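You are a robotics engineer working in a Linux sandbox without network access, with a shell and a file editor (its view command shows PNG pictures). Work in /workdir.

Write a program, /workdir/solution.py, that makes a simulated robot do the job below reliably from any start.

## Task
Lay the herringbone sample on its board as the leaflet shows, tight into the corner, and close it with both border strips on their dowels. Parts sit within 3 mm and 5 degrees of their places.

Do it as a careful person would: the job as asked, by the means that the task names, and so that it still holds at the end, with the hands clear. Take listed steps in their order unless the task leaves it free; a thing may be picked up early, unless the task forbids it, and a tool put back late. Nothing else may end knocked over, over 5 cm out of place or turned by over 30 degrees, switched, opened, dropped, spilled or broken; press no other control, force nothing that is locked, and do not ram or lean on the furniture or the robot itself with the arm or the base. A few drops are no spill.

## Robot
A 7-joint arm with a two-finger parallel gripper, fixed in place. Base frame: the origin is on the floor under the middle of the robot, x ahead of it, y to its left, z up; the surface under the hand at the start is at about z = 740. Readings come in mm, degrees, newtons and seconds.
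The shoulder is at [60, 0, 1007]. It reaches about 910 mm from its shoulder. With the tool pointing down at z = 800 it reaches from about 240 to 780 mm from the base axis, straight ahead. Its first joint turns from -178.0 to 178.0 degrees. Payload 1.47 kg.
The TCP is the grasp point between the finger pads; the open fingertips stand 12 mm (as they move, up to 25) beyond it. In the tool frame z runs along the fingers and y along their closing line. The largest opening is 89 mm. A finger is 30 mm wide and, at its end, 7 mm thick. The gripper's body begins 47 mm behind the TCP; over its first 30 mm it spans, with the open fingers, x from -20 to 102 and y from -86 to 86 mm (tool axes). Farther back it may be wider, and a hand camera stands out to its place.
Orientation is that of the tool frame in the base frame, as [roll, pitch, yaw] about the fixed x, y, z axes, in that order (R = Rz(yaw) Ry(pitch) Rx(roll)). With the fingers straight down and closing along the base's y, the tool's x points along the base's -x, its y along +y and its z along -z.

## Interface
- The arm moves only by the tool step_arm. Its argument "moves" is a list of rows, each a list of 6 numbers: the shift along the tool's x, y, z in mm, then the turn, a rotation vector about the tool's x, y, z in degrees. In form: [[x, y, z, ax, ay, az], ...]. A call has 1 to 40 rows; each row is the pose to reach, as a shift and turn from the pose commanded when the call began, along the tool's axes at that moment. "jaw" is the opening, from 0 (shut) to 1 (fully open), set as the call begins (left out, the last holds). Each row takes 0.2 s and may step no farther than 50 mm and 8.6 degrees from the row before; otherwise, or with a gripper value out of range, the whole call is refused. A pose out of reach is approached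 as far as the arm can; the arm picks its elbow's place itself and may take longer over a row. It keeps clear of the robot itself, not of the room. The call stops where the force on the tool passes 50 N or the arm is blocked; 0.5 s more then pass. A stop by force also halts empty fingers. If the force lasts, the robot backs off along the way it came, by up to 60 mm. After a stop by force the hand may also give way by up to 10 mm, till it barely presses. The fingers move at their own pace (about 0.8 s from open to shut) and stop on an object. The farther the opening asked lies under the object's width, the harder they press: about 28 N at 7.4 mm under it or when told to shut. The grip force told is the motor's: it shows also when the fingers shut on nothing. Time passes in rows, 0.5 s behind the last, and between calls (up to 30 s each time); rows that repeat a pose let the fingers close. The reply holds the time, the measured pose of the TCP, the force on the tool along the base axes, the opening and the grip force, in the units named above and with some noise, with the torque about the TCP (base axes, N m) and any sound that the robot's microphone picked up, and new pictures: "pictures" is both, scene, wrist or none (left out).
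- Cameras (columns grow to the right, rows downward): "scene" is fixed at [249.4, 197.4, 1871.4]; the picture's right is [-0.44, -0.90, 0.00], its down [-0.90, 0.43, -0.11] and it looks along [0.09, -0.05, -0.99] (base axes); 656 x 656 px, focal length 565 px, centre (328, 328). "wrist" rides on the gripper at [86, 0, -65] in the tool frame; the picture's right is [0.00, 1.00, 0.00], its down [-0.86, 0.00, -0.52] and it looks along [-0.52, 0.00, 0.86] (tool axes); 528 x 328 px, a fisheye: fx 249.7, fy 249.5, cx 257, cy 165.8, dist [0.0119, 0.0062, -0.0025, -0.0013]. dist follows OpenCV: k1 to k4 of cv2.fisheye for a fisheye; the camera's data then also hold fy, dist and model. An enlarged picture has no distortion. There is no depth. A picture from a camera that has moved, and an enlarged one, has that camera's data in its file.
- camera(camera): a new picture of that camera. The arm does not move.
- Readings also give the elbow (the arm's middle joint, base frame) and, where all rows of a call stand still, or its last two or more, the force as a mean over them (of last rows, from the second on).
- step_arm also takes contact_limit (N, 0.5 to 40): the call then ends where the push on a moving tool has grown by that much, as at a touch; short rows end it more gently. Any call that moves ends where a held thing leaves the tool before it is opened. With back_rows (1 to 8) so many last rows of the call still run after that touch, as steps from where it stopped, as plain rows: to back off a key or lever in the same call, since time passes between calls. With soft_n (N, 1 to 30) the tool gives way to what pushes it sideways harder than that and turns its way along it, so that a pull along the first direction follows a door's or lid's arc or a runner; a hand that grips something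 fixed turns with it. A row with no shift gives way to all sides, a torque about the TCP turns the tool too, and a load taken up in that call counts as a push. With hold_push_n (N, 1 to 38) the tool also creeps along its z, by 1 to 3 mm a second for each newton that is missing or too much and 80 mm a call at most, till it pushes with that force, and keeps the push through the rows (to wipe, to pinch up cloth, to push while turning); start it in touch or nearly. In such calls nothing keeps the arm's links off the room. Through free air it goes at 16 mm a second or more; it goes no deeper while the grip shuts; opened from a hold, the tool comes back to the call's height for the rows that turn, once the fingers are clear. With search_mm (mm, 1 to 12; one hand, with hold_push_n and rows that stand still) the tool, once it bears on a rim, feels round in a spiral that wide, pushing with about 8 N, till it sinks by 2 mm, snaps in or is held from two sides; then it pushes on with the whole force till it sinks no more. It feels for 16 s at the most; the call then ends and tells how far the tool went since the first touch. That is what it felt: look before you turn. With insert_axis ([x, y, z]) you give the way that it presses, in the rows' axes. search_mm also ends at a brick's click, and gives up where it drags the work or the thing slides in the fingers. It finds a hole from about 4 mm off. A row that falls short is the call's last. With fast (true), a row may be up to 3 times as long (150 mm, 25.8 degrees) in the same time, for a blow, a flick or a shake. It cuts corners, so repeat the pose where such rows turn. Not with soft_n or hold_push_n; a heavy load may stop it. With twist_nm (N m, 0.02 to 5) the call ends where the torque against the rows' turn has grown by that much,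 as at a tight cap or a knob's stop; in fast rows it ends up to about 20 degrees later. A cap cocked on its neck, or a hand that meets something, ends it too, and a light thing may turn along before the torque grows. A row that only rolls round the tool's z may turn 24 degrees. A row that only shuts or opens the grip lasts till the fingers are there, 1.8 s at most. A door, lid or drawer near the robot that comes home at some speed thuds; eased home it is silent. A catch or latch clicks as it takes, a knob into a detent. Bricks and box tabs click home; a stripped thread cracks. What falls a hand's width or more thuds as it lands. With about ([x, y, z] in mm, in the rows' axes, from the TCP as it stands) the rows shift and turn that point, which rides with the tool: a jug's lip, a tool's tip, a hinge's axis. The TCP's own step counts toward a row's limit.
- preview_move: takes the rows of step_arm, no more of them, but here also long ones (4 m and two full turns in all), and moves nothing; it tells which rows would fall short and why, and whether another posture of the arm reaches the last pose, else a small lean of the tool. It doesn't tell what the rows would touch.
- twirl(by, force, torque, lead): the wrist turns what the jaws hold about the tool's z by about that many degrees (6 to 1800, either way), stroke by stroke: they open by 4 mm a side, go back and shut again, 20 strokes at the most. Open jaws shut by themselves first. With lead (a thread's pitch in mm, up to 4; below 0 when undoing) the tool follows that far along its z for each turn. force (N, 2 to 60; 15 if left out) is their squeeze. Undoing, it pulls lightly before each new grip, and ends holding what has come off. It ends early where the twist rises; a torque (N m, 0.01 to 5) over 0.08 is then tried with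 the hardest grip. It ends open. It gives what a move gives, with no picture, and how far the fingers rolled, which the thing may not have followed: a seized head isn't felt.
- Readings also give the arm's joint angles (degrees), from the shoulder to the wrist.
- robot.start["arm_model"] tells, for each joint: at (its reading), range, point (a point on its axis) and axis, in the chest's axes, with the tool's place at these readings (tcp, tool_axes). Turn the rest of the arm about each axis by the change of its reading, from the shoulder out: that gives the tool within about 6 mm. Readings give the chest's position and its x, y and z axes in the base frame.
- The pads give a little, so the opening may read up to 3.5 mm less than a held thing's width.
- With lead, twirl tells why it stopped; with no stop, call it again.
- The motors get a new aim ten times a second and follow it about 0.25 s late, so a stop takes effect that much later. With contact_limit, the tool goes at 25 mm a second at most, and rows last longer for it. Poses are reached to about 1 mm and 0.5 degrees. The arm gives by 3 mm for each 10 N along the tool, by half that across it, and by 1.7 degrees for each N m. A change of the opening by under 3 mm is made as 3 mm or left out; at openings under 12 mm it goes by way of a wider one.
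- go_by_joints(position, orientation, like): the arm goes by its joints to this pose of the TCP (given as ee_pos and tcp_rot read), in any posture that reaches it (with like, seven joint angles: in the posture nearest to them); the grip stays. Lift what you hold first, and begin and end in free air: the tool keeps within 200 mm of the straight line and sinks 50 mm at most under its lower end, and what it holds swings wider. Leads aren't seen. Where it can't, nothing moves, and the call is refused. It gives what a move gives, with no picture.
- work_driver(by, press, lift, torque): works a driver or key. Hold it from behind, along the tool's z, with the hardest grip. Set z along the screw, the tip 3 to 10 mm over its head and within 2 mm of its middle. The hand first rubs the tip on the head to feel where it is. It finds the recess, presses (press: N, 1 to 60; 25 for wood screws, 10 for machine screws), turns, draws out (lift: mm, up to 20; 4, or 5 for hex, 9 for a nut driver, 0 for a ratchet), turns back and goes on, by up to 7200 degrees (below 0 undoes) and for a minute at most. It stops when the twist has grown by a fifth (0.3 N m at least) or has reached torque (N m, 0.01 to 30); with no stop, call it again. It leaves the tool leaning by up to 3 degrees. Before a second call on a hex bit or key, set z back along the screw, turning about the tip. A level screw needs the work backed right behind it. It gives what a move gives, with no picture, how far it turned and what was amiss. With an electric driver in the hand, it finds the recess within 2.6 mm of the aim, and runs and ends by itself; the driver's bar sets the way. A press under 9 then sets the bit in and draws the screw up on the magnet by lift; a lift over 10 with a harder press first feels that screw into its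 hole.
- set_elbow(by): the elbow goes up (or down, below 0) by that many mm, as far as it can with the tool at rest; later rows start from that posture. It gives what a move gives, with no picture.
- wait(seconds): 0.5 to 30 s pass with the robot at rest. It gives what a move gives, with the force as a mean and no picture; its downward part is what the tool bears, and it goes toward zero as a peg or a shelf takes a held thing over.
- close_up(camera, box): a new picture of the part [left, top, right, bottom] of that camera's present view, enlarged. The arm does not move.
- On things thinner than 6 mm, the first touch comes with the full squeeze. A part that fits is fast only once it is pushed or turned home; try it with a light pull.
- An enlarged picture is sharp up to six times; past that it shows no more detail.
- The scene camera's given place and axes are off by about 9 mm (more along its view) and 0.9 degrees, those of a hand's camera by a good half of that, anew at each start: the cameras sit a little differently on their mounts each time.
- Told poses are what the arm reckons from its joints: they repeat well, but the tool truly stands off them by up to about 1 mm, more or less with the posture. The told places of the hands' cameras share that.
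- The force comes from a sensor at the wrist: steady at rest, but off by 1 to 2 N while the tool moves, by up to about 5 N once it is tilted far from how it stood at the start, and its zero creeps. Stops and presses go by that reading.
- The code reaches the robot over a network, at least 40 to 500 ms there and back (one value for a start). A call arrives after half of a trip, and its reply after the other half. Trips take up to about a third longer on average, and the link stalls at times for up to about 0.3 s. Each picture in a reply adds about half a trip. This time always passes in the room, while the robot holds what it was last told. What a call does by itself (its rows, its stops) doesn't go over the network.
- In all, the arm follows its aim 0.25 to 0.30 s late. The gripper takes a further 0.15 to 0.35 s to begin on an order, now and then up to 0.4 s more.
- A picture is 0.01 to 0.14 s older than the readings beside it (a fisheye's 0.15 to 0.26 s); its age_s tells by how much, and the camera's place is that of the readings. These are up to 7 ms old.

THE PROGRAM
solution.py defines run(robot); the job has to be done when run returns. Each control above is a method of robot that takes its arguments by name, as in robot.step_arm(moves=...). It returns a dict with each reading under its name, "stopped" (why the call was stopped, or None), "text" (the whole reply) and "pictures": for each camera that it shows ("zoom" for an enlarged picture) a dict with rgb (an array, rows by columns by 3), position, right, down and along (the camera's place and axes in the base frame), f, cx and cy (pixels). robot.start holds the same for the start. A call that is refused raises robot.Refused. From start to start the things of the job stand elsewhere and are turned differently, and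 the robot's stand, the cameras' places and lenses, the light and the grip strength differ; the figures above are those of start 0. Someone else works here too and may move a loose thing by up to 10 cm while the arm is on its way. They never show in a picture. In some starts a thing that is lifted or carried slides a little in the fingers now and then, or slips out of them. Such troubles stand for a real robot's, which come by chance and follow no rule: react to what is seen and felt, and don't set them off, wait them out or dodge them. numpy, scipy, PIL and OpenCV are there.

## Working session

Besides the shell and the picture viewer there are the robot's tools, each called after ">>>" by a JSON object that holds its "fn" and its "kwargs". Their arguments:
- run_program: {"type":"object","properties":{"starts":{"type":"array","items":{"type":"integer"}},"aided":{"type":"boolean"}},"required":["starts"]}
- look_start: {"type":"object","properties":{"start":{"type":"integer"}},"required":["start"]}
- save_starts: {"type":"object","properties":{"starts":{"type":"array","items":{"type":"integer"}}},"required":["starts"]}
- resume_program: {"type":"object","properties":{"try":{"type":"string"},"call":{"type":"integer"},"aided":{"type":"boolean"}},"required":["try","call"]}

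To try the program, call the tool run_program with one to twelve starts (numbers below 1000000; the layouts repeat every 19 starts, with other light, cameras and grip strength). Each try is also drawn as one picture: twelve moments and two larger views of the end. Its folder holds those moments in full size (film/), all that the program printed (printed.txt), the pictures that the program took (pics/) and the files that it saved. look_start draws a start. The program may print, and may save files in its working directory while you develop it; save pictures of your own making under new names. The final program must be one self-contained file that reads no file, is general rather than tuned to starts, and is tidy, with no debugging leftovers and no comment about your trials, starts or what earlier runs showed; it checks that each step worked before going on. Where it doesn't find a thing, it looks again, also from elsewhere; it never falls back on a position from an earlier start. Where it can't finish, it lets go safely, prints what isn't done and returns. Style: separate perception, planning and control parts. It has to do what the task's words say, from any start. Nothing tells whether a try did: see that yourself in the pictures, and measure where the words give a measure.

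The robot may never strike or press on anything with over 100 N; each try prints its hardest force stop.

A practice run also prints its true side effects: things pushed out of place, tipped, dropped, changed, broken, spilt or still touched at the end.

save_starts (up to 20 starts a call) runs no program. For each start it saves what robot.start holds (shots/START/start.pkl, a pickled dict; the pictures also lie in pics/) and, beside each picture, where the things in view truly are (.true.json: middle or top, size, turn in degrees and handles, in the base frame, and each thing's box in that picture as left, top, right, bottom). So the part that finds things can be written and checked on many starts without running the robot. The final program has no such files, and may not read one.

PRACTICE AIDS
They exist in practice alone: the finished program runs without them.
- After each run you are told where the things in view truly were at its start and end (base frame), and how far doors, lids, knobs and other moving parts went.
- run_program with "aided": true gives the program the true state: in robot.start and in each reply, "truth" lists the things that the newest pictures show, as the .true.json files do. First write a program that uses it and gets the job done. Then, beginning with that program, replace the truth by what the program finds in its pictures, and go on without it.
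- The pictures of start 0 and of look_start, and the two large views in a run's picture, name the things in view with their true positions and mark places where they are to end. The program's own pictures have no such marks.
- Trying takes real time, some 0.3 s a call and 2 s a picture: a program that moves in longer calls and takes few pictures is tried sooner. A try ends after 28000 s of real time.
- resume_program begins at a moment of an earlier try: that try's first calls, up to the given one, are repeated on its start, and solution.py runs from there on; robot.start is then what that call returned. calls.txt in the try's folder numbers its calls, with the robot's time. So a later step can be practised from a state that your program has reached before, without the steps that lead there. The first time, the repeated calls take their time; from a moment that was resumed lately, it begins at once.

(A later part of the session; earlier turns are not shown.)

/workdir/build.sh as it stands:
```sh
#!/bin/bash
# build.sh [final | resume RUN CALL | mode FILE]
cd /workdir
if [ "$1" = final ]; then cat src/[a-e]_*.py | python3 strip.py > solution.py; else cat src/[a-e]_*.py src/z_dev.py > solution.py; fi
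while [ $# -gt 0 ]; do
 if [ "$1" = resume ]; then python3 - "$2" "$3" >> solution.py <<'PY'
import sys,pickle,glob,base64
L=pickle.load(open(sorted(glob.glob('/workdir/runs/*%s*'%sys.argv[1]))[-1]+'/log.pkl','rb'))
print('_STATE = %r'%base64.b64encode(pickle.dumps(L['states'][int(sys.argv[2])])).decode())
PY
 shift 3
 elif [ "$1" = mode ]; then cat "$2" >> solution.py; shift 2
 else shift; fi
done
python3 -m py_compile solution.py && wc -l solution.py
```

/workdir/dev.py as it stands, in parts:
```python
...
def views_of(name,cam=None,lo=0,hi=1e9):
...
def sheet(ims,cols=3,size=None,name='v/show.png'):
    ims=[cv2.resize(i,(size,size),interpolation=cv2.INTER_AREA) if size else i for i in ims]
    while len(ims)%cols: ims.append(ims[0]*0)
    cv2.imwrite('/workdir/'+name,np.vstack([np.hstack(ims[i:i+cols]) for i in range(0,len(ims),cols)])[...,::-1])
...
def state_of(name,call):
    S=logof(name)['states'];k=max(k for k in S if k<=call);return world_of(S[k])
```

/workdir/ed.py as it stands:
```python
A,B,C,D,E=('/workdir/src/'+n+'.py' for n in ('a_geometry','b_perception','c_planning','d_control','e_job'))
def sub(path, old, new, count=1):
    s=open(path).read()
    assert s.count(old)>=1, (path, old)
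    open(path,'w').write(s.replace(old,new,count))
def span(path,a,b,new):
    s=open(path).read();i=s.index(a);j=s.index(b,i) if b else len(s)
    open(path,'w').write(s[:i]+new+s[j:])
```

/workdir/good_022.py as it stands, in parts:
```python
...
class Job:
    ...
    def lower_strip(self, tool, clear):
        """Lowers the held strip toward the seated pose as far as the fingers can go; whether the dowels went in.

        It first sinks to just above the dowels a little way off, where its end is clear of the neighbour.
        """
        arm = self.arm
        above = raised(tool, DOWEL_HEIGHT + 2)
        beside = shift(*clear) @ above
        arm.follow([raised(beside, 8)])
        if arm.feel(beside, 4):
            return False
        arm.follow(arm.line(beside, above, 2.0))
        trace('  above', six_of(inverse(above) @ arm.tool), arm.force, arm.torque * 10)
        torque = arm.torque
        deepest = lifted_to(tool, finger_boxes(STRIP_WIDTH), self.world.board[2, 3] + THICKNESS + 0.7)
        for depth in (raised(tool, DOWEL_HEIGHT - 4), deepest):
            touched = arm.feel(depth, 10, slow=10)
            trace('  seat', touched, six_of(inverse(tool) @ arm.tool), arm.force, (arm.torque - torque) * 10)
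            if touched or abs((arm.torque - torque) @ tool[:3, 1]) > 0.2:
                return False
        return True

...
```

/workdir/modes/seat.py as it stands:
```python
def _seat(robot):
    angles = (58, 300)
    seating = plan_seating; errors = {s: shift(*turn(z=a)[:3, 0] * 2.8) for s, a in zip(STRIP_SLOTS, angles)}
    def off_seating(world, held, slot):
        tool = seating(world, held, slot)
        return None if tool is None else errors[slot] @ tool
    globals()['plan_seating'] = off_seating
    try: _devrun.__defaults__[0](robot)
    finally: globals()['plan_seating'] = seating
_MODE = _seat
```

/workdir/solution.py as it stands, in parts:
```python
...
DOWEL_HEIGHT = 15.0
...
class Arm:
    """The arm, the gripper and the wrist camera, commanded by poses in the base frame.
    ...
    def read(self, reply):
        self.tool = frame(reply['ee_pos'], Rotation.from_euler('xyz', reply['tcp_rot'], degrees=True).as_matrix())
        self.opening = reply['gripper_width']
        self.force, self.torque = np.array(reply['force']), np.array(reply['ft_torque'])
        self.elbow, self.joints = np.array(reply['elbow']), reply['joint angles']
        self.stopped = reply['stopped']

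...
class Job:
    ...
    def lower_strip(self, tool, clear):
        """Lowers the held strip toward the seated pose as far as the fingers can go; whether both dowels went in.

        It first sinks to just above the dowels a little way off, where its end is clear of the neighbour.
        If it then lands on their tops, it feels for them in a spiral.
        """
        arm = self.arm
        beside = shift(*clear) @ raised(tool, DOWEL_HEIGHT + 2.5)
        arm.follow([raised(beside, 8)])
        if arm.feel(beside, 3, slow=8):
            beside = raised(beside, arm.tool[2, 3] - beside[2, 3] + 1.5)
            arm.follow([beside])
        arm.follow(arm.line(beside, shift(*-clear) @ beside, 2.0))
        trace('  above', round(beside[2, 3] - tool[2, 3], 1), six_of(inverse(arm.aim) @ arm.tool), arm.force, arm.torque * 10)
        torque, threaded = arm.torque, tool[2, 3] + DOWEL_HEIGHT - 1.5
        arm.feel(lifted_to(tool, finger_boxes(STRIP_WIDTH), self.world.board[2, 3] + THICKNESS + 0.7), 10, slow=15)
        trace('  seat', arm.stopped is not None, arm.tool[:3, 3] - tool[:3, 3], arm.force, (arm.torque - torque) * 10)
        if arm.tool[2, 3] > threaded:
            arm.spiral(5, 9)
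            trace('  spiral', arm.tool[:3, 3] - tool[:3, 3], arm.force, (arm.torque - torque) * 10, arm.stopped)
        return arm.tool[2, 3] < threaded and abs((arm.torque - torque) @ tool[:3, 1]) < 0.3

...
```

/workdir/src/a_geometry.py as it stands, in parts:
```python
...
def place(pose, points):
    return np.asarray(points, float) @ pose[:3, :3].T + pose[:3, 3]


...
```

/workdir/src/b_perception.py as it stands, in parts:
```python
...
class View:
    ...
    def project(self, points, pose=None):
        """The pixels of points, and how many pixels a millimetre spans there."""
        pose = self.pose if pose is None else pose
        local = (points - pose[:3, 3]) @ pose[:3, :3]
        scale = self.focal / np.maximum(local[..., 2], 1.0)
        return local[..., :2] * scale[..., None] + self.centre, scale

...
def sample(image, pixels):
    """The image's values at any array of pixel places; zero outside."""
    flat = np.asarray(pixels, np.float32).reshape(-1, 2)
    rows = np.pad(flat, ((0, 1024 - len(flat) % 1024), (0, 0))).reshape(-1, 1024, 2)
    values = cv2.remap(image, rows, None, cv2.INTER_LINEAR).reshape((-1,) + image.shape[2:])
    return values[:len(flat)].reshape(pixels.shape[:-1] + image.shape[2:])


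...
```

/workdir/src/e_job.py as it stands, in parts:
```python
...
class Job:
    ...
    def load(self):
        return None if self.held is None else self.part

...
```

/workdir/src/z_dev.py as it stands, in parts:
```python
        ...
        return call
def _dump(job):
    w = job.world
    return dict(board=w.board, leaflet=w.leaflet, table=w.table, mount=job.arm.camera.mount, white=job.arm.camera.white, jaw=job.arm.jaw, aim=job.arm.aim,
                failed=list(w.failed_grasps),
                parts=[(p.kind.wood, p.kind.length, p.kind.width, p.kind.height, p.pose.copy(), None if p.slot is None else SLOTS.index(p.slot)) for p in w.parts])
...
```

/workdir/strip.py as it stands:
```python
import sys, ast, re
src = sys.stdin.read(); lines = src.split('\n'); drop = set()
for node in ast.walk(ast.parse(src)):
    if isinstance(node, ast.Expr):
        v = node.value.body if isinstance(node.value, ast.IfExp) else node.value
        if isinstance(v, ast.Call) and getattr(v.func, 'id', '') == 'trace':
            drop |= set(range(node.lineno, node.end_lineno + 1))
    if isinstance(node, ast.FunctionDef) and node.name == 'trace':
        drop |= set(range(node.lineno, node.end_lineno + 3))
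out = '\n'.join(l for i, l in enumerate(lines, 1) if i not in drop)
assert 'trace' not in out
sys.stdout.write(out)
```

>>> {"fn": "resume_program", "kwargs": {"try": "024_start8", "call": 761, "aided": true}}

```text
start 8: the program ran to its end; ended at 1568 s after 122 calls; force stops 0; side effects: none; picture: runs/028_start8/film.png
truly, at the start (base frame, mm): long oak block middle [339.0, 398.0, 749.0], turned -82.0 degrees; square walnut block middle [544.0, -589.0, 749.0], turned -26.0 degrees; long walnut block middle [336.0, -568.0, 749.0], turned -68.0 degrees; long oak block middle [414.0, 293.0, 749.0], turned -84.0 degrees; square oak block middle [333.0, 142.0, 749.0], turned 105.0 degrees; short walnut block middle [437.0, -306.0, 749.0], turned -103.0 degrees; long walnut block middle [426.0, -441.0, 749.0], turned -76.0 degrees; long oak block middle [501.0, 435.0, 749.0], turned 23.0 degrees; short oak block middle [526.0, 160.0, 749.0], turned 54.0 degrees; long walnut block middle [509.0, -410.0, 749.0], turned -93.0 degrees; long walnut block middle [586.0, -435.0, 749.0], turned -92.0 degrees; long oak block middle [549.0, 311.0, 749.0], turned -83.0 degrees; short walnut block middle [583.0, -281.0, 749.0], turned -71.0 degrees; short oak block middle [424.0, 135.0, 749.0], turned 87.0 degrees; square walnut block middle [732.0, -344.0, 749.0], turned 42.0 degrees; square oak block middle [646.0, 108.0, 749.0], turned -32.0 degrees
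truly, at the end (base frame, mm): long oak block middle [566.0, -49.0, 761.0], turned 90.0 degrees; square walnut block middle [405.0, -129.0, 761.0], turned -179.0 degrees; long walnut block middle [526.0, 31.0, 761.0], turned 0.0 degrees; long oak block middle [526.0, -89.0, 761.0], turned -90.0 degrees; square oak block middle [406.0, -168.0, 761.0], turned 91.0 degrees; short walnut block middle [424.0, -89.0, 761.0], turned 1.0 degrees; long walnut block middle [487.0, -9.0, 761.0], turned 0.0 degrees; long oak block middle [606.0, -9.0, 761.0], turned 90.0 degrees; short oak block middle [445.0, -148.0, 761.0], turned -89.0 degrees; long walnut block middle [447.0, -49.0, 761.0], turned 0.0 degrees; long walnut block middle [566.0, -168.0, 761.0], turned 0.0 degrees; long oak block middle [486.0, -128.0, 761.0], turned 90.0 degrees; short walnut block middle [586.0, -128.0, 761.0], turned 0.0 degrees; short oak block middle [407.0, 11.0, 761.0], turned 90.0 degrees; square walnut block middle [606.0, -89.0, 761.0], turned 180.0 degrees; square oak block middle [447.0, 31.0, 761.0], turned -90.0 degrees
Taking stock again: the right border strip would not go down.
The sample is laid and closed with both border strips.
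calls 122 cpu 18
```

```bash
cd /workdir; cut -c1-200 runs/028_start8/trace.txt | head -120; sed -i 's/angles = (341, 111)/angles = (58, 300)/' modes/seat.py; ./build.sh resume 024_start5 746 mode modes/seat.py
```

```text
[0] near border strip 1
[6]   inspect [(10, array([-0.3, -0.1]), 0.98)]
[6]   pick border strip 19.0 [644.5 290.1 749.5   0.    0.  101.3] cost 0.0 [654.7  27.1 776.6  74.2  -0.    0. ]
[8]   sight border strip [ 0.1  0.  -0. ] 0.96
[16]   hold [ 1.3 -0.8  1.   0.1  0.  -0. ] 0.94 23.9
[19]   above 17.5 [ 0.3  0.1 -0.3 -0.2  0.1 -0.1] [-0.7  0.  -0.2] [-0.5  0.  -0.4]
[20]   seat True [-0.  -0.4 16.8] [-0.7  0.2  1.2] [2.  0.4 0.7]
[21]   spiral [-3.6 -0.4  7.9] [-0.6 -0.1  0.9] [0.3 0.  0.3] stopped in row 2: it sank and bears again, or is held from two sides; the commanded pose is now the measured one
[26]   press 12 True 0.2 [0.2 0.  0.3]
[30]   press 12 True -0.1 [-1.5  0.1  4.3]
[34]   press 12 True -0.1 [0.4 0.3 0.2]
[37]   laid near border strip [-0.3  0.7  0. ] 0.018070582006984637 0.92
[37] right border strip 1
[50]   inspect [(12, array([-0.8,  0.2]), 0.96), (10, array([-0.1, -0.4]), 1.0), (9, array([-0.8,  0.1]), 0.97), (14, array([-0.7,  0.2]), 1.0)]
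[50]   pick border strip 19.0 [ 645.9 -412.9  749.5    0.     0.    91.4] cost 6.0 [720.  -35.5 776.2 -53.1  -0.   -6. ]
[52]   sight border strip [1.5 0.5 0.1] 0.97
[58]   hold [-1.3  0.6  1.7 -0.1 -0.   0.1] 0.85 23.9
[61]   above 17.5 [ 0.2  1.2 -0.6 -0.1 -0.2  0.3] [ 2.3 -1.8 -1.3] [-1.5  0.4 -1.8]
[62]   seat True [ 0.4 -1.3 17.4] [ 1.4 -0.4 -0.3] [ 0.5 -0.9  1. ]
[63]   spiral [ 3.6 -1.8 10.5] [-0.3  0.1  1.7] [1.5 1.2 1.7] stopped in row 2: it sank and bears again, or is held from two sides; the commanded pose is now the measured one
[68]   press 12 True 10.6 [0.1 0.2 0.7]
[69]   press 35 True 10.4 [-0.2  0.5  1.2]
[73]   press 12 True 5.5 [ 0.4  0.1 -0.1]
[74]   press 35 True 5.3 [-0.3  0.8  3. ]
[74] Taking stock again: the right border strip would not go down.
[81]   search around [ 516.6 -203.2  759. ] missing ['border strip']
[81]     candidate border strip 19.0 2.22 0.81 [ 517.7 -201.8  771.3   -0.6    3.9   -0.5]
[81]     candidate border strip 19.0 2.19 0.81 [ 517.7 -201.8  771.3    6.1    0.9  179.4]
[81]     candidate border strip 24.0 2.0 0.54 [ 517.2 -205.6  767.8   13.3    3.7   -1.8]
[81]   search 2.22 ('border strip', 19.0, array([ 517.7, -201.8,  771.3,   -0.6,    3.9,   -0.5]))
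[81] right border strip 2
[81]   pick border strip 19.0 [ 517.7 -201.8  771.3   -0.6    3.9   -0.5] cost 12.0 [472.6 -25.2 800.5  24.7  -0.6   3.9]
[83]   sight border strip [-0.2  0.1 -0. ] 0.84
[89]   hold [ 1.9 -0.6  1.1  0.2  0.  -0. ] 0.9 23.9
[93]   above 17.5 [ 0. -0.  0.  0. -0. -0.] [ 6.1 -3.2 -1.4] [-1.6 -2.2 -3.7]
[94]   seat True [ 1.3 -1.3 17.4] [ 0.2 -0.2  0. ] [1.  2.1 3.1]
[95]   spiral [ 2.7 -3.   9. ] [-4.9  1.1  8.9] [ 3.5  1.4 11.1] None
[101]   press 12 True 0.1 [0.4 0.1 0.1]
[105]   press 12 True 0.0 [0.1 0.1 0.6]
[109]   press 12 True 0.1 [-0.2  0.3  1.3]
[112]   laid right border strip [-0.6  0.4  0. ] -0.20638715413141995 0.8
[122]   inspect [(12, array([2.5, 0. ]), 0.9), (14, array([ 0.8, -0.3]), 0.85)]
[122] The sample is laid and closed with both border strips.
2062 solution.py
```

>>> {"fn": "resume_program", "kwargs": {"try": "024_start5", "call": 746, "aided": true}}

```text
start 5: the program ran to its end; ended at 1541 s after 90 calls; force stops 0; side effects: none; picture: runs/029_start5/film.png
truly, at the start (base frame, mm): long oak block middle [298.0, 355.0, 749.0], turned -107.0 degrees; square walnut block middle [315.0, -215.0, 749.0], turned 144.0 degrees; long walnut block middle [290.0, -432.0, 749.0], turned -89.0 degrees; long oak block middle [393.0, 410.0, 749.0], turned -109.0 degrees; square oak block middle [690.0, 221.0, 749.0], turned 22.0 degrees; short walnut block middle [312.0, -312.0, 749.0], turned -84.0 degrees; long walnut block middle [384.0, -457.0, 749.0], turned -84.0 degrees; long oak block middle [442.0, 254.0, 749.0], turned -92.0 degrees; short oak block middle [380.0, 249.0, 749.0], turned -78.0 degrees; long walnut block middle [466.0, -299.0, 749.0], turned 64.0 degrees; long walnut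 block middle [528.0, -481.0, 749.0], turned -83.0 degrees; long oak block middle [499.0, 424.0, 749.0], turned 101.0 degrees; short walnut block middle [382.0, -313.0, 749.0], turned -90.0 degrees; short oak block middle [301.0, 165.0, 749.0], turned 6.0 degrees; square walnut block middle [638.0, -158.0, 749.0], turned 172.0 degrees; square oak block middle [503.0, 228.0, 749.0], turned 4.0 degrees
truly, at the end (base frame, mm): long oak block middle [516.0, 1.0, 761.0], turned -90.0 degrees; square walnut block middle [556.0, -39.0, 761.0], turned 90.0 degrees; long walnut block middle [476.0, 81.0, 761.0], turned 0.0 degrees; long oak block middle [556.0, 41.0, 761.0], turned -90.0 degrees; square oak block middle [357.0, -117.0, 761.0], turned -90.0 degrees; short walnut block middle [536.0, -78.0, 761.0], turned 0.0 degrees; long walnut block middle [437.0, 41.0, 761.0], turned 0.0 degrees; long oak block middle [476.0, -38.0, 761.0], turned 90.0 degrees; short oak block middle [397.0, -98.0, 761.0], turned 90.0 degrees; long walnut block middle [516.0, -118.0, 761.0], turned 180.0 degrees; long walnut block middle [397.0, 1.0, 761.0], turned 0.0 degrees; long oak block middle [436.0, -78.0, 761.0], turned -90.0 degrees; short walnut block middle [377.0, -38.0, 761.0], turned 0.0 degrees; short oak block middle [357.0, 61.0, 761.0], turned 90.0 degrees; square walnut block middle [357.0, -78.0, 761.0], turned -180.0 degrees; square oak block middle [397.0, 81.0, 761.0], turned 90.0 degrees
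Taking stock again: the arm was stopped (stopped in row 2: the held thing left the tool; the commanded pose is now the measured one).
The sample is laid and closed with both border strips.
calls 90 cpu 11
```

```bash
cd /workdir; cut -c1-200 runs/029_start5/trace.txt | head -120
```

```text
[0] near border strip 1
[6]   inspect []
[6]   pick border strip 19.0 [560.4 320.1 749.5   0.    0.   32.5] cost 0.0 [602.   32.6 776.6  -0.1  -0.    0. ]
[8]   sight border strip [-1.  -0.3 -0.1] 1.0
[14]   hold [ 1.2 -0.   0.8  0.   0.   0. ] 0.93 23.9
[18]   above 17.5 [-0.  0.  0.  0.  0.  0.] [ -3.8 -16.4   0.4] [-3.7  0.5  3.2]
[19]   seat True [ 0.5 -1.8 16.1] [-0.2  0.3 -1.1] [ 3.3 -1.  -3.3]
[20]   spiral [-0.6 -1.1 10.2] [-0.7 -0.1  0.2] [ 4.  -0.9 -3.4] stopped in row 2: it sank and bears again, or is held from two sides; the commanded pose is now the measured one
[21] Taking stock again: the arm was stopped (stopped in row 2: the held thing left the tool; the commanded pose is now the measured one).
[30]   search around [322.9 -32.5 759. ] missing ['border strip']
[30]     candidate border strip 19.0 2.45 0.86 [321.8 -32.8 761.1   2.4   2.6  89.9]
[30]     candidate border strip 19.0 2.54 0.84 [322.4 -32.8 761.5   0.    0.   89.9]
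[30]   search 2.54 ('border strip', 19.0, array([322.4, -32.8, 761.5,   0. ,   0. ,  89.9]))
[30] near border strip 2
[34]   press 12 True -0.1 [-0.9  0.5  0.9]
[38]   press 12 True -0.1 [-0.4  0.2 -0.6]
[42]   press 12 True 0.1 [-0.9  0.1  1.2]
[45]   laid near border strip [ 0.3 -0.1  0. ] 0.0031471212442966134 0.99
[45] right border strip 1
[52]   inspect [(9, array([-0.4, -0.2]), 1.0)]
[52]   pick border strip 19.0 [ 650.1 -419.5  749.5    0.     0.    94.5] cost 6.0 [727.4 -35.7 776.2 -49.8  -0.   -6. ]
[55]   sight border strip [-0.1  0.4 -0. ] 0.99
[61]   hold [-0.2  0.7  0.8 -0.1 -0.  -0. ] 0.88 23.9
[64]   above 17.5 [ 0.3  0.3  0.5  0.1  0.2 -0.2] [-0.5  0.4 -1.5] [-0.4 -1.2 -0.2]
[65]   seat True [ 0.9 -0.6 16.5] [-1.   0.4  0.4] [ 0.5  2.1 -0.1]
[66]   spiral [-1.2  1.9 10.3] [-0.4  0.4 -0.7] [ 0.3  0.1 -0.3] stopped in row 2: it sank and bears again, or is held from two sides; the commanded pose is now the measured one
[71]   press 12 True 0.2 [-0.5  0.4 -0.8]
[75]   press 12 True 0.1 [-0.6  0.1 -0.8]
[79]   press 12 True -0.1 [-0.4  0.2 -0.8]
[82]   laid right border strip [-1.2 -0.2  0. ] 0.24171175646777954 0.73
[90]   inspect [(12, array([-0.1, -0.1]), 1.0)]
[90] The sample is laid and closed with both border strips.
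```

```bash
cd /workdir; cat > t3.py <<'E'
from dev import *
w,cam=state_of('028_start8',37)
V,_=views_of('028_start8',cam,1,125)
print(list(V))
ims=[]
for k in (3,37,44,112,119):
    k=min(V,key=lambda q:abs(q-k));v=V[k];print(k)
    g=np.dstack(np.meshgrid(np.arange(60,280,.4),np.arange(110,280,.4))[::-1]+(np.full((425,550),19.),)) if 0 else np.stack(list(np.meshgrid(np.arange(60,280,.4),np.arange(110,280,.4)))[::-1]+[np.full((425,550),19.)],-1)
    ims.append(np.clip(sample(v.rgb,v.project(place(w.board,g))[0])*1.5,0,255).astype(np.uint8))
sheet(ims,3)
E
python3 t3.py
```

```text
[2, 4, 6, 8, 16, 37, 39, 41, 44, 46, 48, 50, 52, 58, 77, 79, 81, 83, 89, 112, 115, 117, 120, 122]
2
37
44
112
120
```

View /workdir/v/show.png

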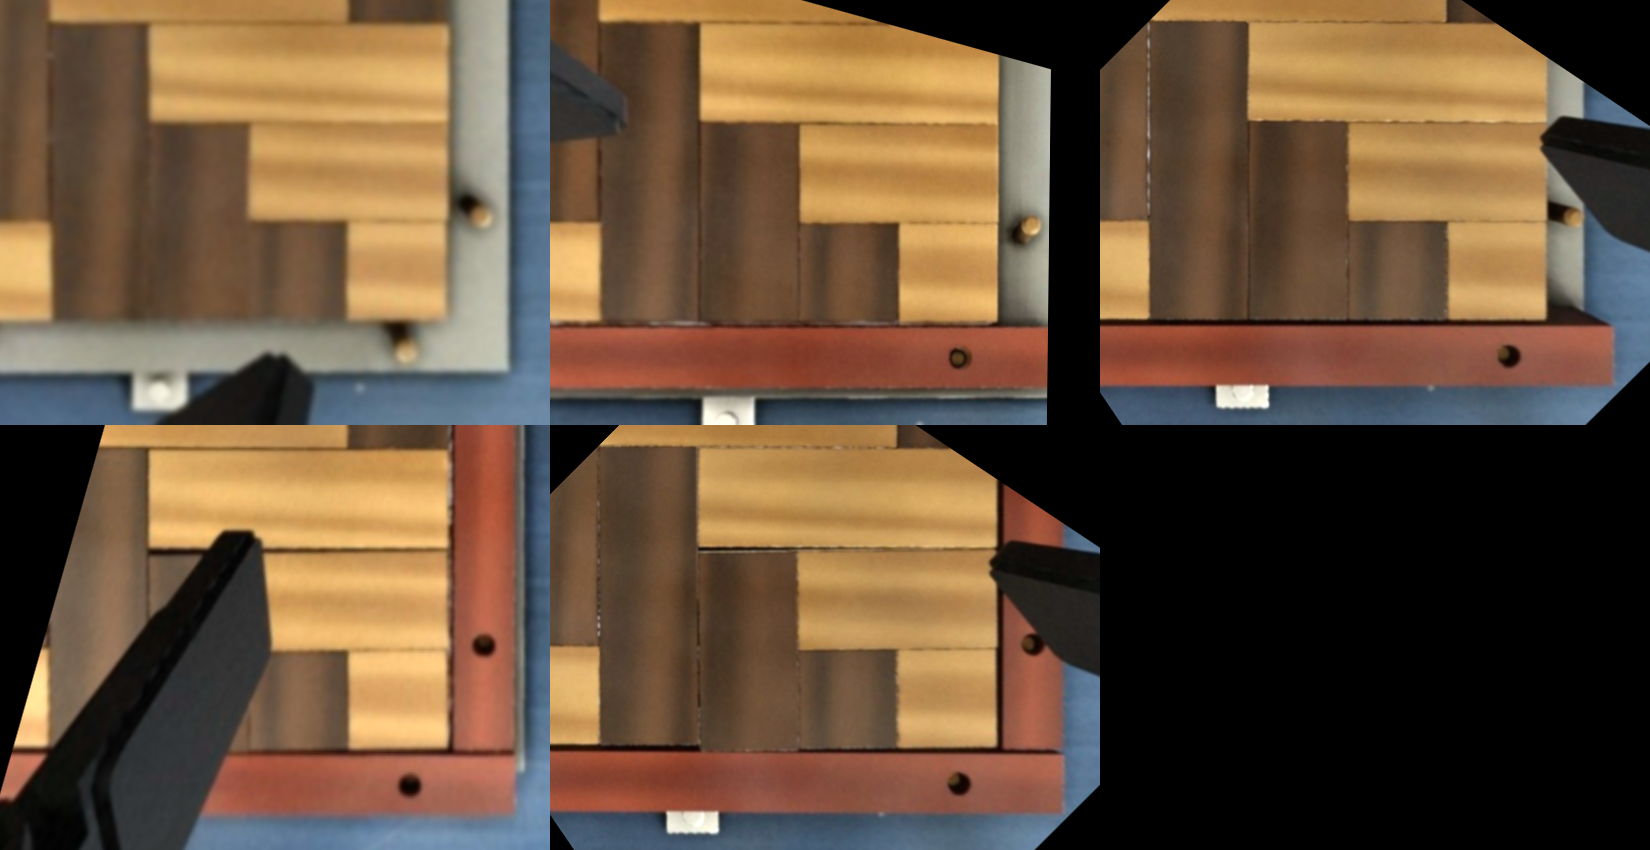

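```bash
cd /workdir; ls shots | head -3; ls shots/100 shots/100/pics start0/pics; python3 -c "
import json,glob
for f in glob.glob('start0/pics/*.json')+glob.glob('shots/100/pics/*true.json'):
    d=json.load(open(f));print(f,str(d)[:700]);print()
"
```

```text
0
1
10
shots/100:
pics
start.pkl

shots/100/pics:
000_scene.json
000_scene.png
000_scene.true.json
000_wrist.json
000_wrist.png
000_wrist.true.json

start0/pics:
000_scene.json
000_scene.png
000_wrist.json
000_wrist.png
start0/pics/000_wrist.json {'position': [367.5, 281.7, 1056.1], 'right': [0.0013, 1.0, -0.0003], 'down': [0.8567, -0.001, 0.5159], 'along': [0.5159, -0.0009, -0.8567], 'f': 249.7, 'cx': 257.0, 'cy': 165.8, 'fy': 249.5, 'dist': [0.0119, 0.0062, -0.0025, -0.0013], 'model': 'fisheye', 'age_s': 0.184}

start0/pics/000_scene.json {'position': [249.4, 197.4, 1871.4], 'right': [-0.4356, -0.9001, 0.0], 'down': [-0.8951, 0.4332, -0.1055], 'along': [0.0949, -0.0459, -0.9944], 'f': 564.6, 'cx': 328.0, 'cy': 328.0, 'age_s': 0.026}

shots/100/pics/000_wrist.true.json {'time_s': 0.0, 'things': [{'name': 'long oak block', 'centre': [298.0, 355.0, 749.0], 'size': [120.0, 40.0, 19.0], 'yaw': -107.0, 'tilt': 0, 'foot_top_z': [740.0, 759.0], 'box': [399, -24, 469, 38]}, {'name': 'square walnut block', 'centre': [315.0, -215.0, 749.0], 'size': [40.0, 40.0, 19.0], 'yaw': 144.0, 'tilt': 0, 'foot_top_z': [740.0, 759.0], 'box': [91, -11, 130, 30]}, {'name': 'long walnut block', 'centre': [290.0, -432.0, 749.0], 'size': [120.0, 40.0, 19.0], 'yaw': -89.0, 'tilt': 0, 'foot_top_z': [740.0, 759.0], 'box': [2, 2, 58, 49]}, {'name': 'long oak block', 'centre': [393.0, 410.0, 749.0], 'size': [120.0, 40.0, 19.0], 'yaw': -109.0, 'tilt': 0, 'foot_top_z': [740.0, 759.0], 'box'

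shots/100/pics/000_scene.true.json {'time_s': 0.0, 'things': [{'name': 'long oak block', 'centre': [298.0, 355.0, 749.0], 'size': [120.0, 40.0, 19.0], 'yaw': -107.0, 'tilt': 0, 'foot_top_z': [740.0, 759.0], 'box': [174, 214, 207, 267]}, {'name': 'square walnut block', 'centre': [315.0, -215.0, 749.0], 'size': [40.0, 40.0, 19.0], 'yaw': 144.0, 'tilt': 0, 'foot_top_z': [740.0, 759.0], 'box': [345, 424, 366, 445]}, {'name': 'long walnut block', 'centre': [290.0, -432.0, 749.0], 'size': [120.0, 40.0, 19.0], 'yaw': -89.0, 'tilt': 0, 'foot_top_z': [740.0, 759.0], 'box': [387, 498, 445, 563]}, {'name': 'long oak block', 'centre': [393.0, 410.0, 749.0], 'size': [120.0, 40.0, 19.0], 'yaw': -109.0, 'tilt': 0, 'foot_top_z': [740.0, 759.
```

View /workdir/runs/028_start8/film.png

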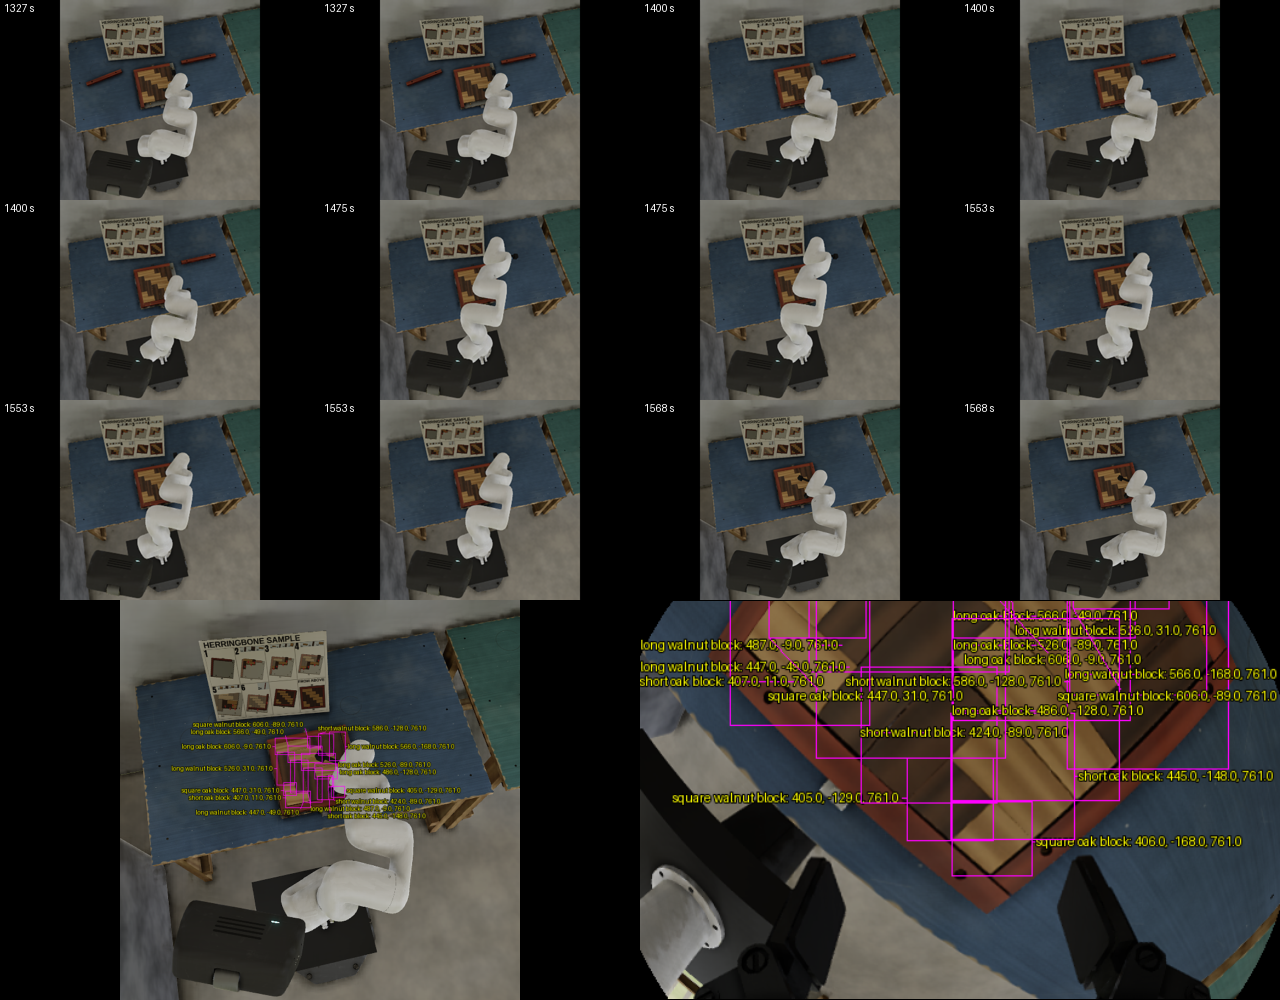

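```bash
cd /workdir; python3 - <<'E'
from ed import *
sub(E,"whether both dowels went in.","whether the dowels went in.")
sub(E,"""        torque, threaded = arm.torque, tool[2, 3] + DOWEL_HEIGHT - 1.5
""","""        threaded = tool[2, 3] + DOWEL_HEIGHT - 1.5
""")
sub(E,"arm.force, (arm.torque - torque) * 10)","arm.force, arm.torque * 10)")
sub(E,"arm.force, (arm.torque - torque) * 10, arm.stopped)","arm.force, arm.torque * 10, arm.stopped)")
sub(E," and abs((arm.torque - torque) @ tool[:3, 1]) < 0.3","")
sub(D,"""        self.force, self.torque = np.array(reply['force']), np.array(reply['ft_torque'])
""","")
sub('/workdir/src/z_dev.py',"def _dump(job):","""def _read(arm, reply, read=Arm.read):
    read(arm, reply); arm.force, arm.torque = np.array(reply['force']), np.array(reply['ft_torque'])
Arm.read = _read
def _dump(job):""")
E
./build.sh final; awk 'length>120{print FILENAME": "FNR}' solution.py
python3 - <<'E'
import ast,re,collections
s=open('/workdir/solution.py').read();t=ast.parse(s)
names=set()
for n in ast.walk(t):
    if isinstance(n,(ast.FunctionDef,ast.ClassDef)): names.add(n.name)
    if isinstance(n,ast.Name) and isinstance(n.ctx,ast.Store): names.add(n.id)
    if isinstance(n,ast.Attribute) and isinstance(n.ctx,ast.Store): names.add(n.attr)
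    if isinstance(n,ast.arg): names.add(n.arg)
    if isinstance(n,ast.alias): names.add(n.asname or n.name)
print([n for n in names if len(re.findall(r'\b%s\b'%n,s))<2])
# locals stored but never loaded
for f in ast.walk(t):
    if isinstance(f,ast.FunctionDef):
        st={n.id for n in ast.walk(f) if isinstance(n,ast.Name) and isinstance(n.ctx,ast.Store)}|{a.arg for a in f.args.args}
        ld={n.id for n in ast.walk(f) if isinstance(n,ast.Name) and isinstance(n.ctx,ast.Load)}
        u=st-ld-{'_','self'}
        if u: print(f.name,u)
import builtins
defined=names|set(dir(builtins))|{h.name for h in ast.walk(t) if isinstance(h,ast.ExceptHandler)}
print({n.id for n in ast.walk(t) if isinstance(n,ast.Name)}-defined)
E
./build.sh
```

```text
1971 solution.py
['FISHEYE_SIZE', '__str__', 'run', '__add__', 'CAMERA_SLANT', '__getitem__']
set_up {'world'}
set()
2053 solution.py
```

>>> {"fn": "run_program", "kwargs": {"starts": [20,23,29,31]}}

```text
start 20: the program ran to its end; ended at 1120 s after 608 calls; force stops 0; side effects: none; picture: runs/030_start20/film.png
truly, at the start (base frame, mm): long oak block middle [288.0, 385.0, 749.0], turned -62.0 degrees; square walnut block middle [273.0, -69.0, 749.0], turned 122.0 degrees; long walnut block middle [303.0, -360.0, 749.0], turned -84.0 degrees; long oak block middle [383.0, 463.0, 749.0], turned -96.0 degrees; square oak block middle [653.0, 432.0, 749.0], turned 87.0 degrees; short walnut block middle [318.0, -233.0, 749.0], turned 140.0 degrees; long walnut block middle [393.0, -401.0, 749.0], turned -80.0 degrees; long oak block middle [452.0, 389.0, 749.0], turned -94.0 degrees; short oak block middle [295.0, 250.0, 749.0], turned -92.0 degrees; long walnut block middle [463.0, -357.0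, 749.0], turned 90.0 degrees; long walnut block middle [544.0, -385.0, 749.0], turned -112.0 degrees; long oak block middle [528.0, 438.0, 749.0], turned -83.0 degrees; short walnut block middle [478.0, -171.0, 749.0], turned 180.0 degrees; short oak block middle [422.0, 253.0, 749.0], turned -177.0 degrees; square walnut block middle [387.0, -153.0, 749.0], turned 99.0 degrees; square oak block middle [639.0, 173.0, 749.0], turned 9.0 degrees
truly, at the end (base frame, mm): long oak block middle [476.0, 11.0, 761.0], turned -90.0 degrees; square walnut block middle [357.0, -28.0, 761.0], turned 90.0 degrees; long walnut block middle [476.0, 131.0, 761.0], turned 0.0 degrees; long oak block middle [556.0, 91.0, 761.0], turned -90.0 degrees; square oak block middle [357.0, -67.0, 761.0], turned 90.0 degrees; short walnut block middle [377.0, 12.0, 761.0], turned -180.0 degrees; long walnut block middle [437.0, 91.0, 761.0], turned 0.0 degrees; long oak block middle [516.0, 51.0, 761.0], turned -90.0 degrees; short oak block middle [357.0, 111.0, 761.0], turned -90.0 degrees; long walnut block middle [396.0, 51.0, 761.0], turned -180.0 degrees; long walnut block middle [516.0, -68.0, 761.0], turned 0.0 degrees; long oak block middle [436.0, -29.0, 761.0], turned -90.0 degrees; short walnut block middle [536.0, -28.0, 761.0], turned 180.0 degrees; short oak block middle [397.0, -48.0, 761.0], turned 90.0 degrees; square walnut block middle [556.0, 11.0, 761.0], turned -90.0 degrees; square oak block middle [397.0, 131.0, 761.0], turned 0.0 degrees
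Taking stock again: a finger landed on something beside the long walnut block.
The sample is laid and closed with both border strips.
calls 608 cpu 21

start 23: the program ran to its end; ended at 1332 s after 673 calls; force stops 0; side effects: none; picture: runs/030_start23/film.png
truly, at the start (base frame, mm): long oak block middle [254.0, 493.0, 749.0], turned 102.0 degrees; square walnut block middle [631.0, -376.0, 749.0], turned -33.0 degrees; long walnut block middle [238.0, -324.0, 749.0], turned -89.0 degrees; long oak block middle [239.0, 340.0, 749.0], turned -94.0 degrees; square oak block middle [332.0, 405.0, 749.0], turned -45.0 degrees; short walnut block middle [238.0, -142.0, 749.0], turned 100.0 degrees; long walnut block middle [313.0, -295.0, 749.0], turned -89.0 degrees; long oak block middle [670.0, 350.0, 749.0], turned -46.0 degrees; short oak block middle [230.0, 207.0, 749.0], turned 179.0 degrees; long walnut block middle [371.0, -465.0, 749.0], turned 78.0 degrees; long walnut block middle [653.0, -257.0, 749.0], turned 153.0 degrees; long oak block middle [468.0, 415.0, 749.0], turned -89.0 degrees; short walnut block middle [337.0, -169.0, 749.0], turned -47.0 degrees; short oak block middle [332.0, 229.0, 749.0], turned -83.0 degrees; square walnut block middle [398.0, -257.0, 749.0], turned 29.0 degrees; square oak block middle [394.0, 222.0, 749.0], turned -90.0 degrees
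truly, at the end (base frame, mm): long oak block middle [466.0, 51.0, 761.0], turned 90.0 degrees; square walnut block middle [506.0, 11.0, 761.0], turned 90.0 degrees; long walnut block middle [426.0, 131.0, 761.0], turned 0.0 degrees; long oak block middle [506.0, 91.0, 761.0], turned -90.0 degrees; square oak block middle [307.0, -68.0, 761.0], turned -90.0 degrees; short walnut block middle [327.0, 11.0, 761.0], turned 180.0 degrees; long walnut block middle [387.0, 91.0, 761.0], turned 0.0 degrees; long oak block middle [426.0, 11.0, 761.0], turned 90.0 degrees; short oak block middle [307.0, 111.0, 761.0], turned -90.0 degrees; long walnut block middle [347.0, 51.0, 761.0], turned -180.0 degrees; long walnut block middle [466.0, -68.0, 761.0], turned 180.0 degrees; long oak block middle [386.0, -29.0, 761.0], turned 90.0 degrees; short walnut block middle [486.0, -28.0, 761.0], turned 0.0 degrees; short oak block middle [346.0, -48.0, 761.0], turned 90.0 degrees; square walnut block middle [307.0, -28.0, 761.0], turned 90.0 degrees; square oak block middle [347.0, 131.0, 761.0], turned -90.0 degrees
Taking stock again: there is no free way for the hand.
Taking stock again: there is no free way for the hand.
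Taking stock again: the arm was stopped (stopped in row 3: the held thing left the tool; the commanded pose is now the measured one).
The sample is laid and closed with both border strips.
calls 673 cpu 28

start 29: the program ran to its end; ended at 1194 s after 630 calls; force stops 0; side effects: none; picture: runs/030_start29/film.png
truly, at the start (base frame, mm): long oak block middle [254.0, 437.0, 749.0], turned -81.0 degrees; square walnut block middle [446.0, -126.0, 749.0], turned -110.0 degrees; long walnut block middle [239.0, -338.0, 749.0], turned -99.0 degrees; long oak block middle [328.0, 475.0, 749.0], turned -91.0 degrees; square oak block middle [476.0, 448.0, 749.0], turned -154.0 degrees; short walnut block middle [244.0, -103.0, 749.0], turned 7.0 degrees; long walnut block middle [307.0, -287.0, 749.0], turned -92.0 degrees; long oak block middle [405.0, 440.0, 749.0], turned -92.0 degrees; short oak block middle [239.0, 303.0, 749.0], turned 32.0 degrees; long walnut block middle [387.0, -407.0, 749.0], turned 88.0 degrees; long walnut block middle [449.0, -330.0, 749.0], turned -94.0 degrees; long oak block middle [668.0, 325.0, 749.0], turned -28.0 degrees; short walnut block middle [324.0, -165.0, 749.0], turned -91.0 degrees; short oak block middle [352.0, 311.0, 749.0], turned -90.0 degrees; square walnut block middle [424.0, -210.0, 749.0], turned -37.0 degrees; square oak block middle [479.0, 291.0, 749.0], turned 25.0 degrees
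truly, at the end (base frame, mm): long oak block middle [466.0, 101.0, 761.0], turned -90.0 degrees; square walnut block middle [506.0, 61.0, 761.0], turned 0.0 degrees; long walnut block middle [426.0, 181.0, 761.0], turned 0.0 degrees; long oak block middle [506.0, 141.0, 761.0], turned -90.0 degrees; square oak block middle [307.0, -18.0, 761.0], turned -180.0 degrees; short walnut block middle [486.0, 22.0, 761.0], turned 0.0 degrees; long walnut block middle [346.0, 101.0, 761.0], turned 0.0 degrees; long oak block middle [426.0, 61.0, 761.0], turned -90.0 degrees; short oak block middle [347.0, 2.0, 761.0], turned 90.0 degrees; long walnut block middle [386.0, 141.0, 761.0], turned -180.0 degrees; long walnut block middle [466.0, -18.0, 761.0], turned 0.0 degrees; long oak block middle [386.0, 22.0, 761.0], turned -90.0 degrees; short walnut block middle [327.0, 62.0, 761.0], turned 0.0 degrees; short oak block middle [307.0, 161.0, 761.0], turned -90.0 degrees; square walnut block middle [307.0, 22.0, 761.0], turned 0.0 degrees; square oak block middle [347.0, 181.0, 761.0], turned 0.0 degrees
Taking stock again: the arm was stopped (stopped in row 3: the held thing left the tool; the commanded pose is now the measured one).
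Taking stock again: the arm was stopped (stopped in row 4: the held thing left the tool; the commanded pose is now the measured one).
The sample is laid and closed with both border strips.
calls 630 cpu 22

start 31: the program ran to its end; ended at 1105 s after 643 calls; force stops 0; side effects: none; picture: runs/030_start31/film.png
truly, at the start (base frame, mm): long oak block middle [229.0, 505.0, 749.0], turned -89.0 degrees; square walnut block middle [441.0, -162.0, 749.0], turned -13.0 degrees; long walnut block middle [253.0, -435.0, 749.0], turned -102.0 degrees; long oak block middle [293.0, 371.0, 749.0], turned -87.0 degrees; square oak block middle [218.0, 367.0, 749.0], turned 88.0 degrees; short walnut block middle [254.0, -212.0, 749.0], turned -107.0 degrees; long walnut block middle [324.0, -374.0, 749.0], turned -89.0 degrees; long oak block middle [403.0, 455.0, 749.0], turned -80.0 degrees; short oak block middle [418.0, 320.0, 749.0], turned 126.0 degrees; long walnut block middle [407.0, -279.0, 749.0], turned -85.0 degrees; long walnut block middle [501.0, -283.0, 749.0], turned -104.0 degrees; long oak block middle [504.0, 399.0, 749.0], turned -79.0 degrees; short walnut block middle [342.0, -203.0, 749.0], turned -86.0 degrees; short oak block middle [416.0, 224.0, 749.0], turned 20.0 degrees; square walnut block middle [506.0, -175.0, 749.0], turned 86.0 degrees; square oak block middle [263.0, 216.0, 749.0], turned -42.0 degrees
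truly, at the end (base frame, mm): long oak block middle [506.0, 91.0, 761.0], turned -90.0 degrees; square walnut block middle [506.0, 11.0, 761.0], turned 90.0 degrees; long walnut block middle [426.0, 131.0, 761.0], turned 0.0 degrees; long oak block middle [466.0, 51.0, 761.0], turned -90.0 degrees; square oak block middle [307.0, -67.0, 761.0], turned 0.0 degrees; short walnut block middle [326.0, 12.0, 761.0], turned 0.0 degrees; long walnut block middle [386.0, 91.0, 761.0], turned 0.0 degrees; long oak block middle [426.0, 11.0, 761.0], turned -90.0 degrees; short oak block middle [347.0, -48.0, 761.0], turned -90.0 degrees; long walnut block middle [346.0, 51.0, 761.0], turned 0.0 degrees; long walnut block middle [466.0, -68.0, 761.0], turned 0.0 degrees; long oak block middle [386.0, -29.0, 761.0], turned 90.0 degrees; short walnut block middle [486.0, -28.0, 761.0], turned 0.0 degrees; short oak block middle [307.0, 111.0, 761.0], turned 90.0 degrees; square walnut block middle [307.0, -28.0, 761.0], turned 90.0 degrees; square oak block middle [347.0, 131.0, 761.0], turned 0.0 degrees
Taking stock again: the fingers missed the long oak block.
The sample is laid and closed with both border strips.
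calls 643 cpu 35
```

```bash
cd /workdir; grep -B7 -A5 "no free way" runs/030_start23/trace.txt | grep -v candidate | cut -c1-190; for r in runs/030*; do echo $r; grep -E "spiral|seat|laid .*strip|inspect" $r/trace.txt | cut -c1-150; done; ls runs/030_start23/film
```

```text
[233] short walnut block at row 1, column 5 2
[239]   push False False 0.3 [ 0.   0.2 -0.6] 0.0 [8.7 0.  0. ]
[243]   push True True -0.3 [-0.3  0.3 -0.4] 0.0 [4.7 0.  0. ]
[247]   push True True 1.2 [-0.2 -0.4 -0.4] 0.0 [8.4 0.  0. ]
[251]   laid short walnut block at row 1, column 5 [-0.3 -0.8  0. ] 0.299224686794787 1.0
[251] long oak block at row 3, column 3 1
[251]   pick long oak block 19.0 [671.2 348.6 749.5   0.    0.  133.8] cost 0.0 [703.6  29.7 770.1 -75.9   0.    0. ]
[251] Taking stock again: there is no free way for the hand.
[258]   search around [671.2 348.6 759. ] missing []
[258] long oak block at row 3, column 3 2
[258]   pick long oak block 19.0 [670.6 349.  749.5   0.    0.  133.9] cost 0.0 [703.3  29.8 770.1 -75.9   0.    0. ]
[261]   sight long oak block [ 0.2 -0.1  0. ] 1.0
[265] Taking stock again: there is no free way for the hand.
[278]   search around [420.8 301.2 759. ] missing []
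[278] long oak block at row 3, column 3 3
[278]   pick long oak block 19.0 [420.9 300.7 749.5   0.    0.  129.6] cost 0.0 [469.8  39.8 770.1  89.8   0.    0. ]
[280]   sight long oak block [ 0.2 -0.2 -0. ] 1.0
[284] Taking stock again: the arm was stopped (stopped in row 3: the held thing left the tool; the commanded pose is now the measured one).
runs/030_start20
[540]   inspect [(10, array([-0.2, -1.2]), 1.0)]
[552]   seat False [0.2 0.4 9.1] [-0.4  0.3 -0.5] [-0.3 -0.5  0.1]
[568]   laid near border strip [-0.7  0.4  0. ] -0.038752246753645636 0.97
[575]   inspect []
[587]   seat False [ 0.7  0.1 10.3] [1.7 1.6 0.8] [ 0.2 -1.6  0.6]
[603]   laid right border strip [-0.4  0.   0. ] -0.04572133269276435 0.96
[608]   inspect []
[608] The sample is laid and closed with both border strips.
runs/030_start23
[597]   inspect [(10, array([ 0.2, -0.3]), 1.0), (9, array([-0.8,  0. ]), 1.0)]
[613]   seat True [ 0.1 -0.  17.2] [0.2 0.1 0. ] [0.  0.7 0.2]
[614]   spiral [-2.1  2.8  7.7] [0.4 1.  0.6] [-1.1  0.2 -0.1] stopped in row 2: it sank and bears again, or is held from two sides; the commanded pos
[631]   laid near border strip [-0.2  0.3  0. ] 0.12865852142449796 0.96
[638]   inspect [(14, array([-0.3, -0.7]), 1.0)]
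[651]   seat False [ 0.4 -0.   8.6] [ 0.5  0.5 -0.9] [-0.8  0.6 -0.2]
[667]   laid right border strip [-0.2 -0.4  0. ] -0.26791654731205483 0.93
[673]   inspect []
[673] The sample is laid and closed with both border strips.
runs/030_start29
[556]   inspect [(10, array([ 0.7, -1.3]), 1.0)]
[572]   seat True [ 0.3 -0.2 16. ] [1.  0.  0.4] [-0.8  2.  -0.3]
[573]   spiral [-1.4  1.6  4.8] [ 1.2  0.2 -0.2] [-0.3  1.4 -0.1] stopped in row 2: it sank and bears again, or is held from two sides; the commanded 
[590]   laid near border strip [ 0.8 -0.2  0. ] -0.020679413868521124 0.99
[596]   inspect []
[609]   seat False [-0.1  0.3  8.6] [ 1.1  0.9 -0.2] [-1.   1.2  0.2]
[625]   laid right border strip [-0.6 -0.3  0. ] -0.10399320788651778 0.9
[630]   inspect []
[630] The sample is laid and closed with both border strips.
runs/030_start31
[559]   inspect [(10, array([ 0.9, -0.9]), 1.0)]
[576]   seat False [-0.6 -0.2  8.9] [ 0.   0.1 -0.5] [-0.2  0.2  0.2]
[593]   laid near border strip [ 0.1 -0.   0. ] 0.06598300724549233 0.88
[606]   inspect [(14, array([ 0.3, -1.3]), 1.0), (9, array([ 0.1, -0.2]), 0.86), (10, array([ 0.4, -0.6]), 0.98)]
[622]   seat False [-0.  -0.2 10.9] [ 0.4 -0.3 -0.2] [1.  0.9 0.2]
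[638]   laid right border strip [-0.9 -0.4  0. ] 0.06183550701467766 0.77
[643]   inspect []
[643] The sample is laid and closed with both border strips.
00_0s.png
01_41s.png
02_104s.png
03_156s.png
04_216s.png
05_304s.png
06_466s.png
07_640s.png
08_794s.png
09_932s.png
10_1149s.png
11_1332s.png
```

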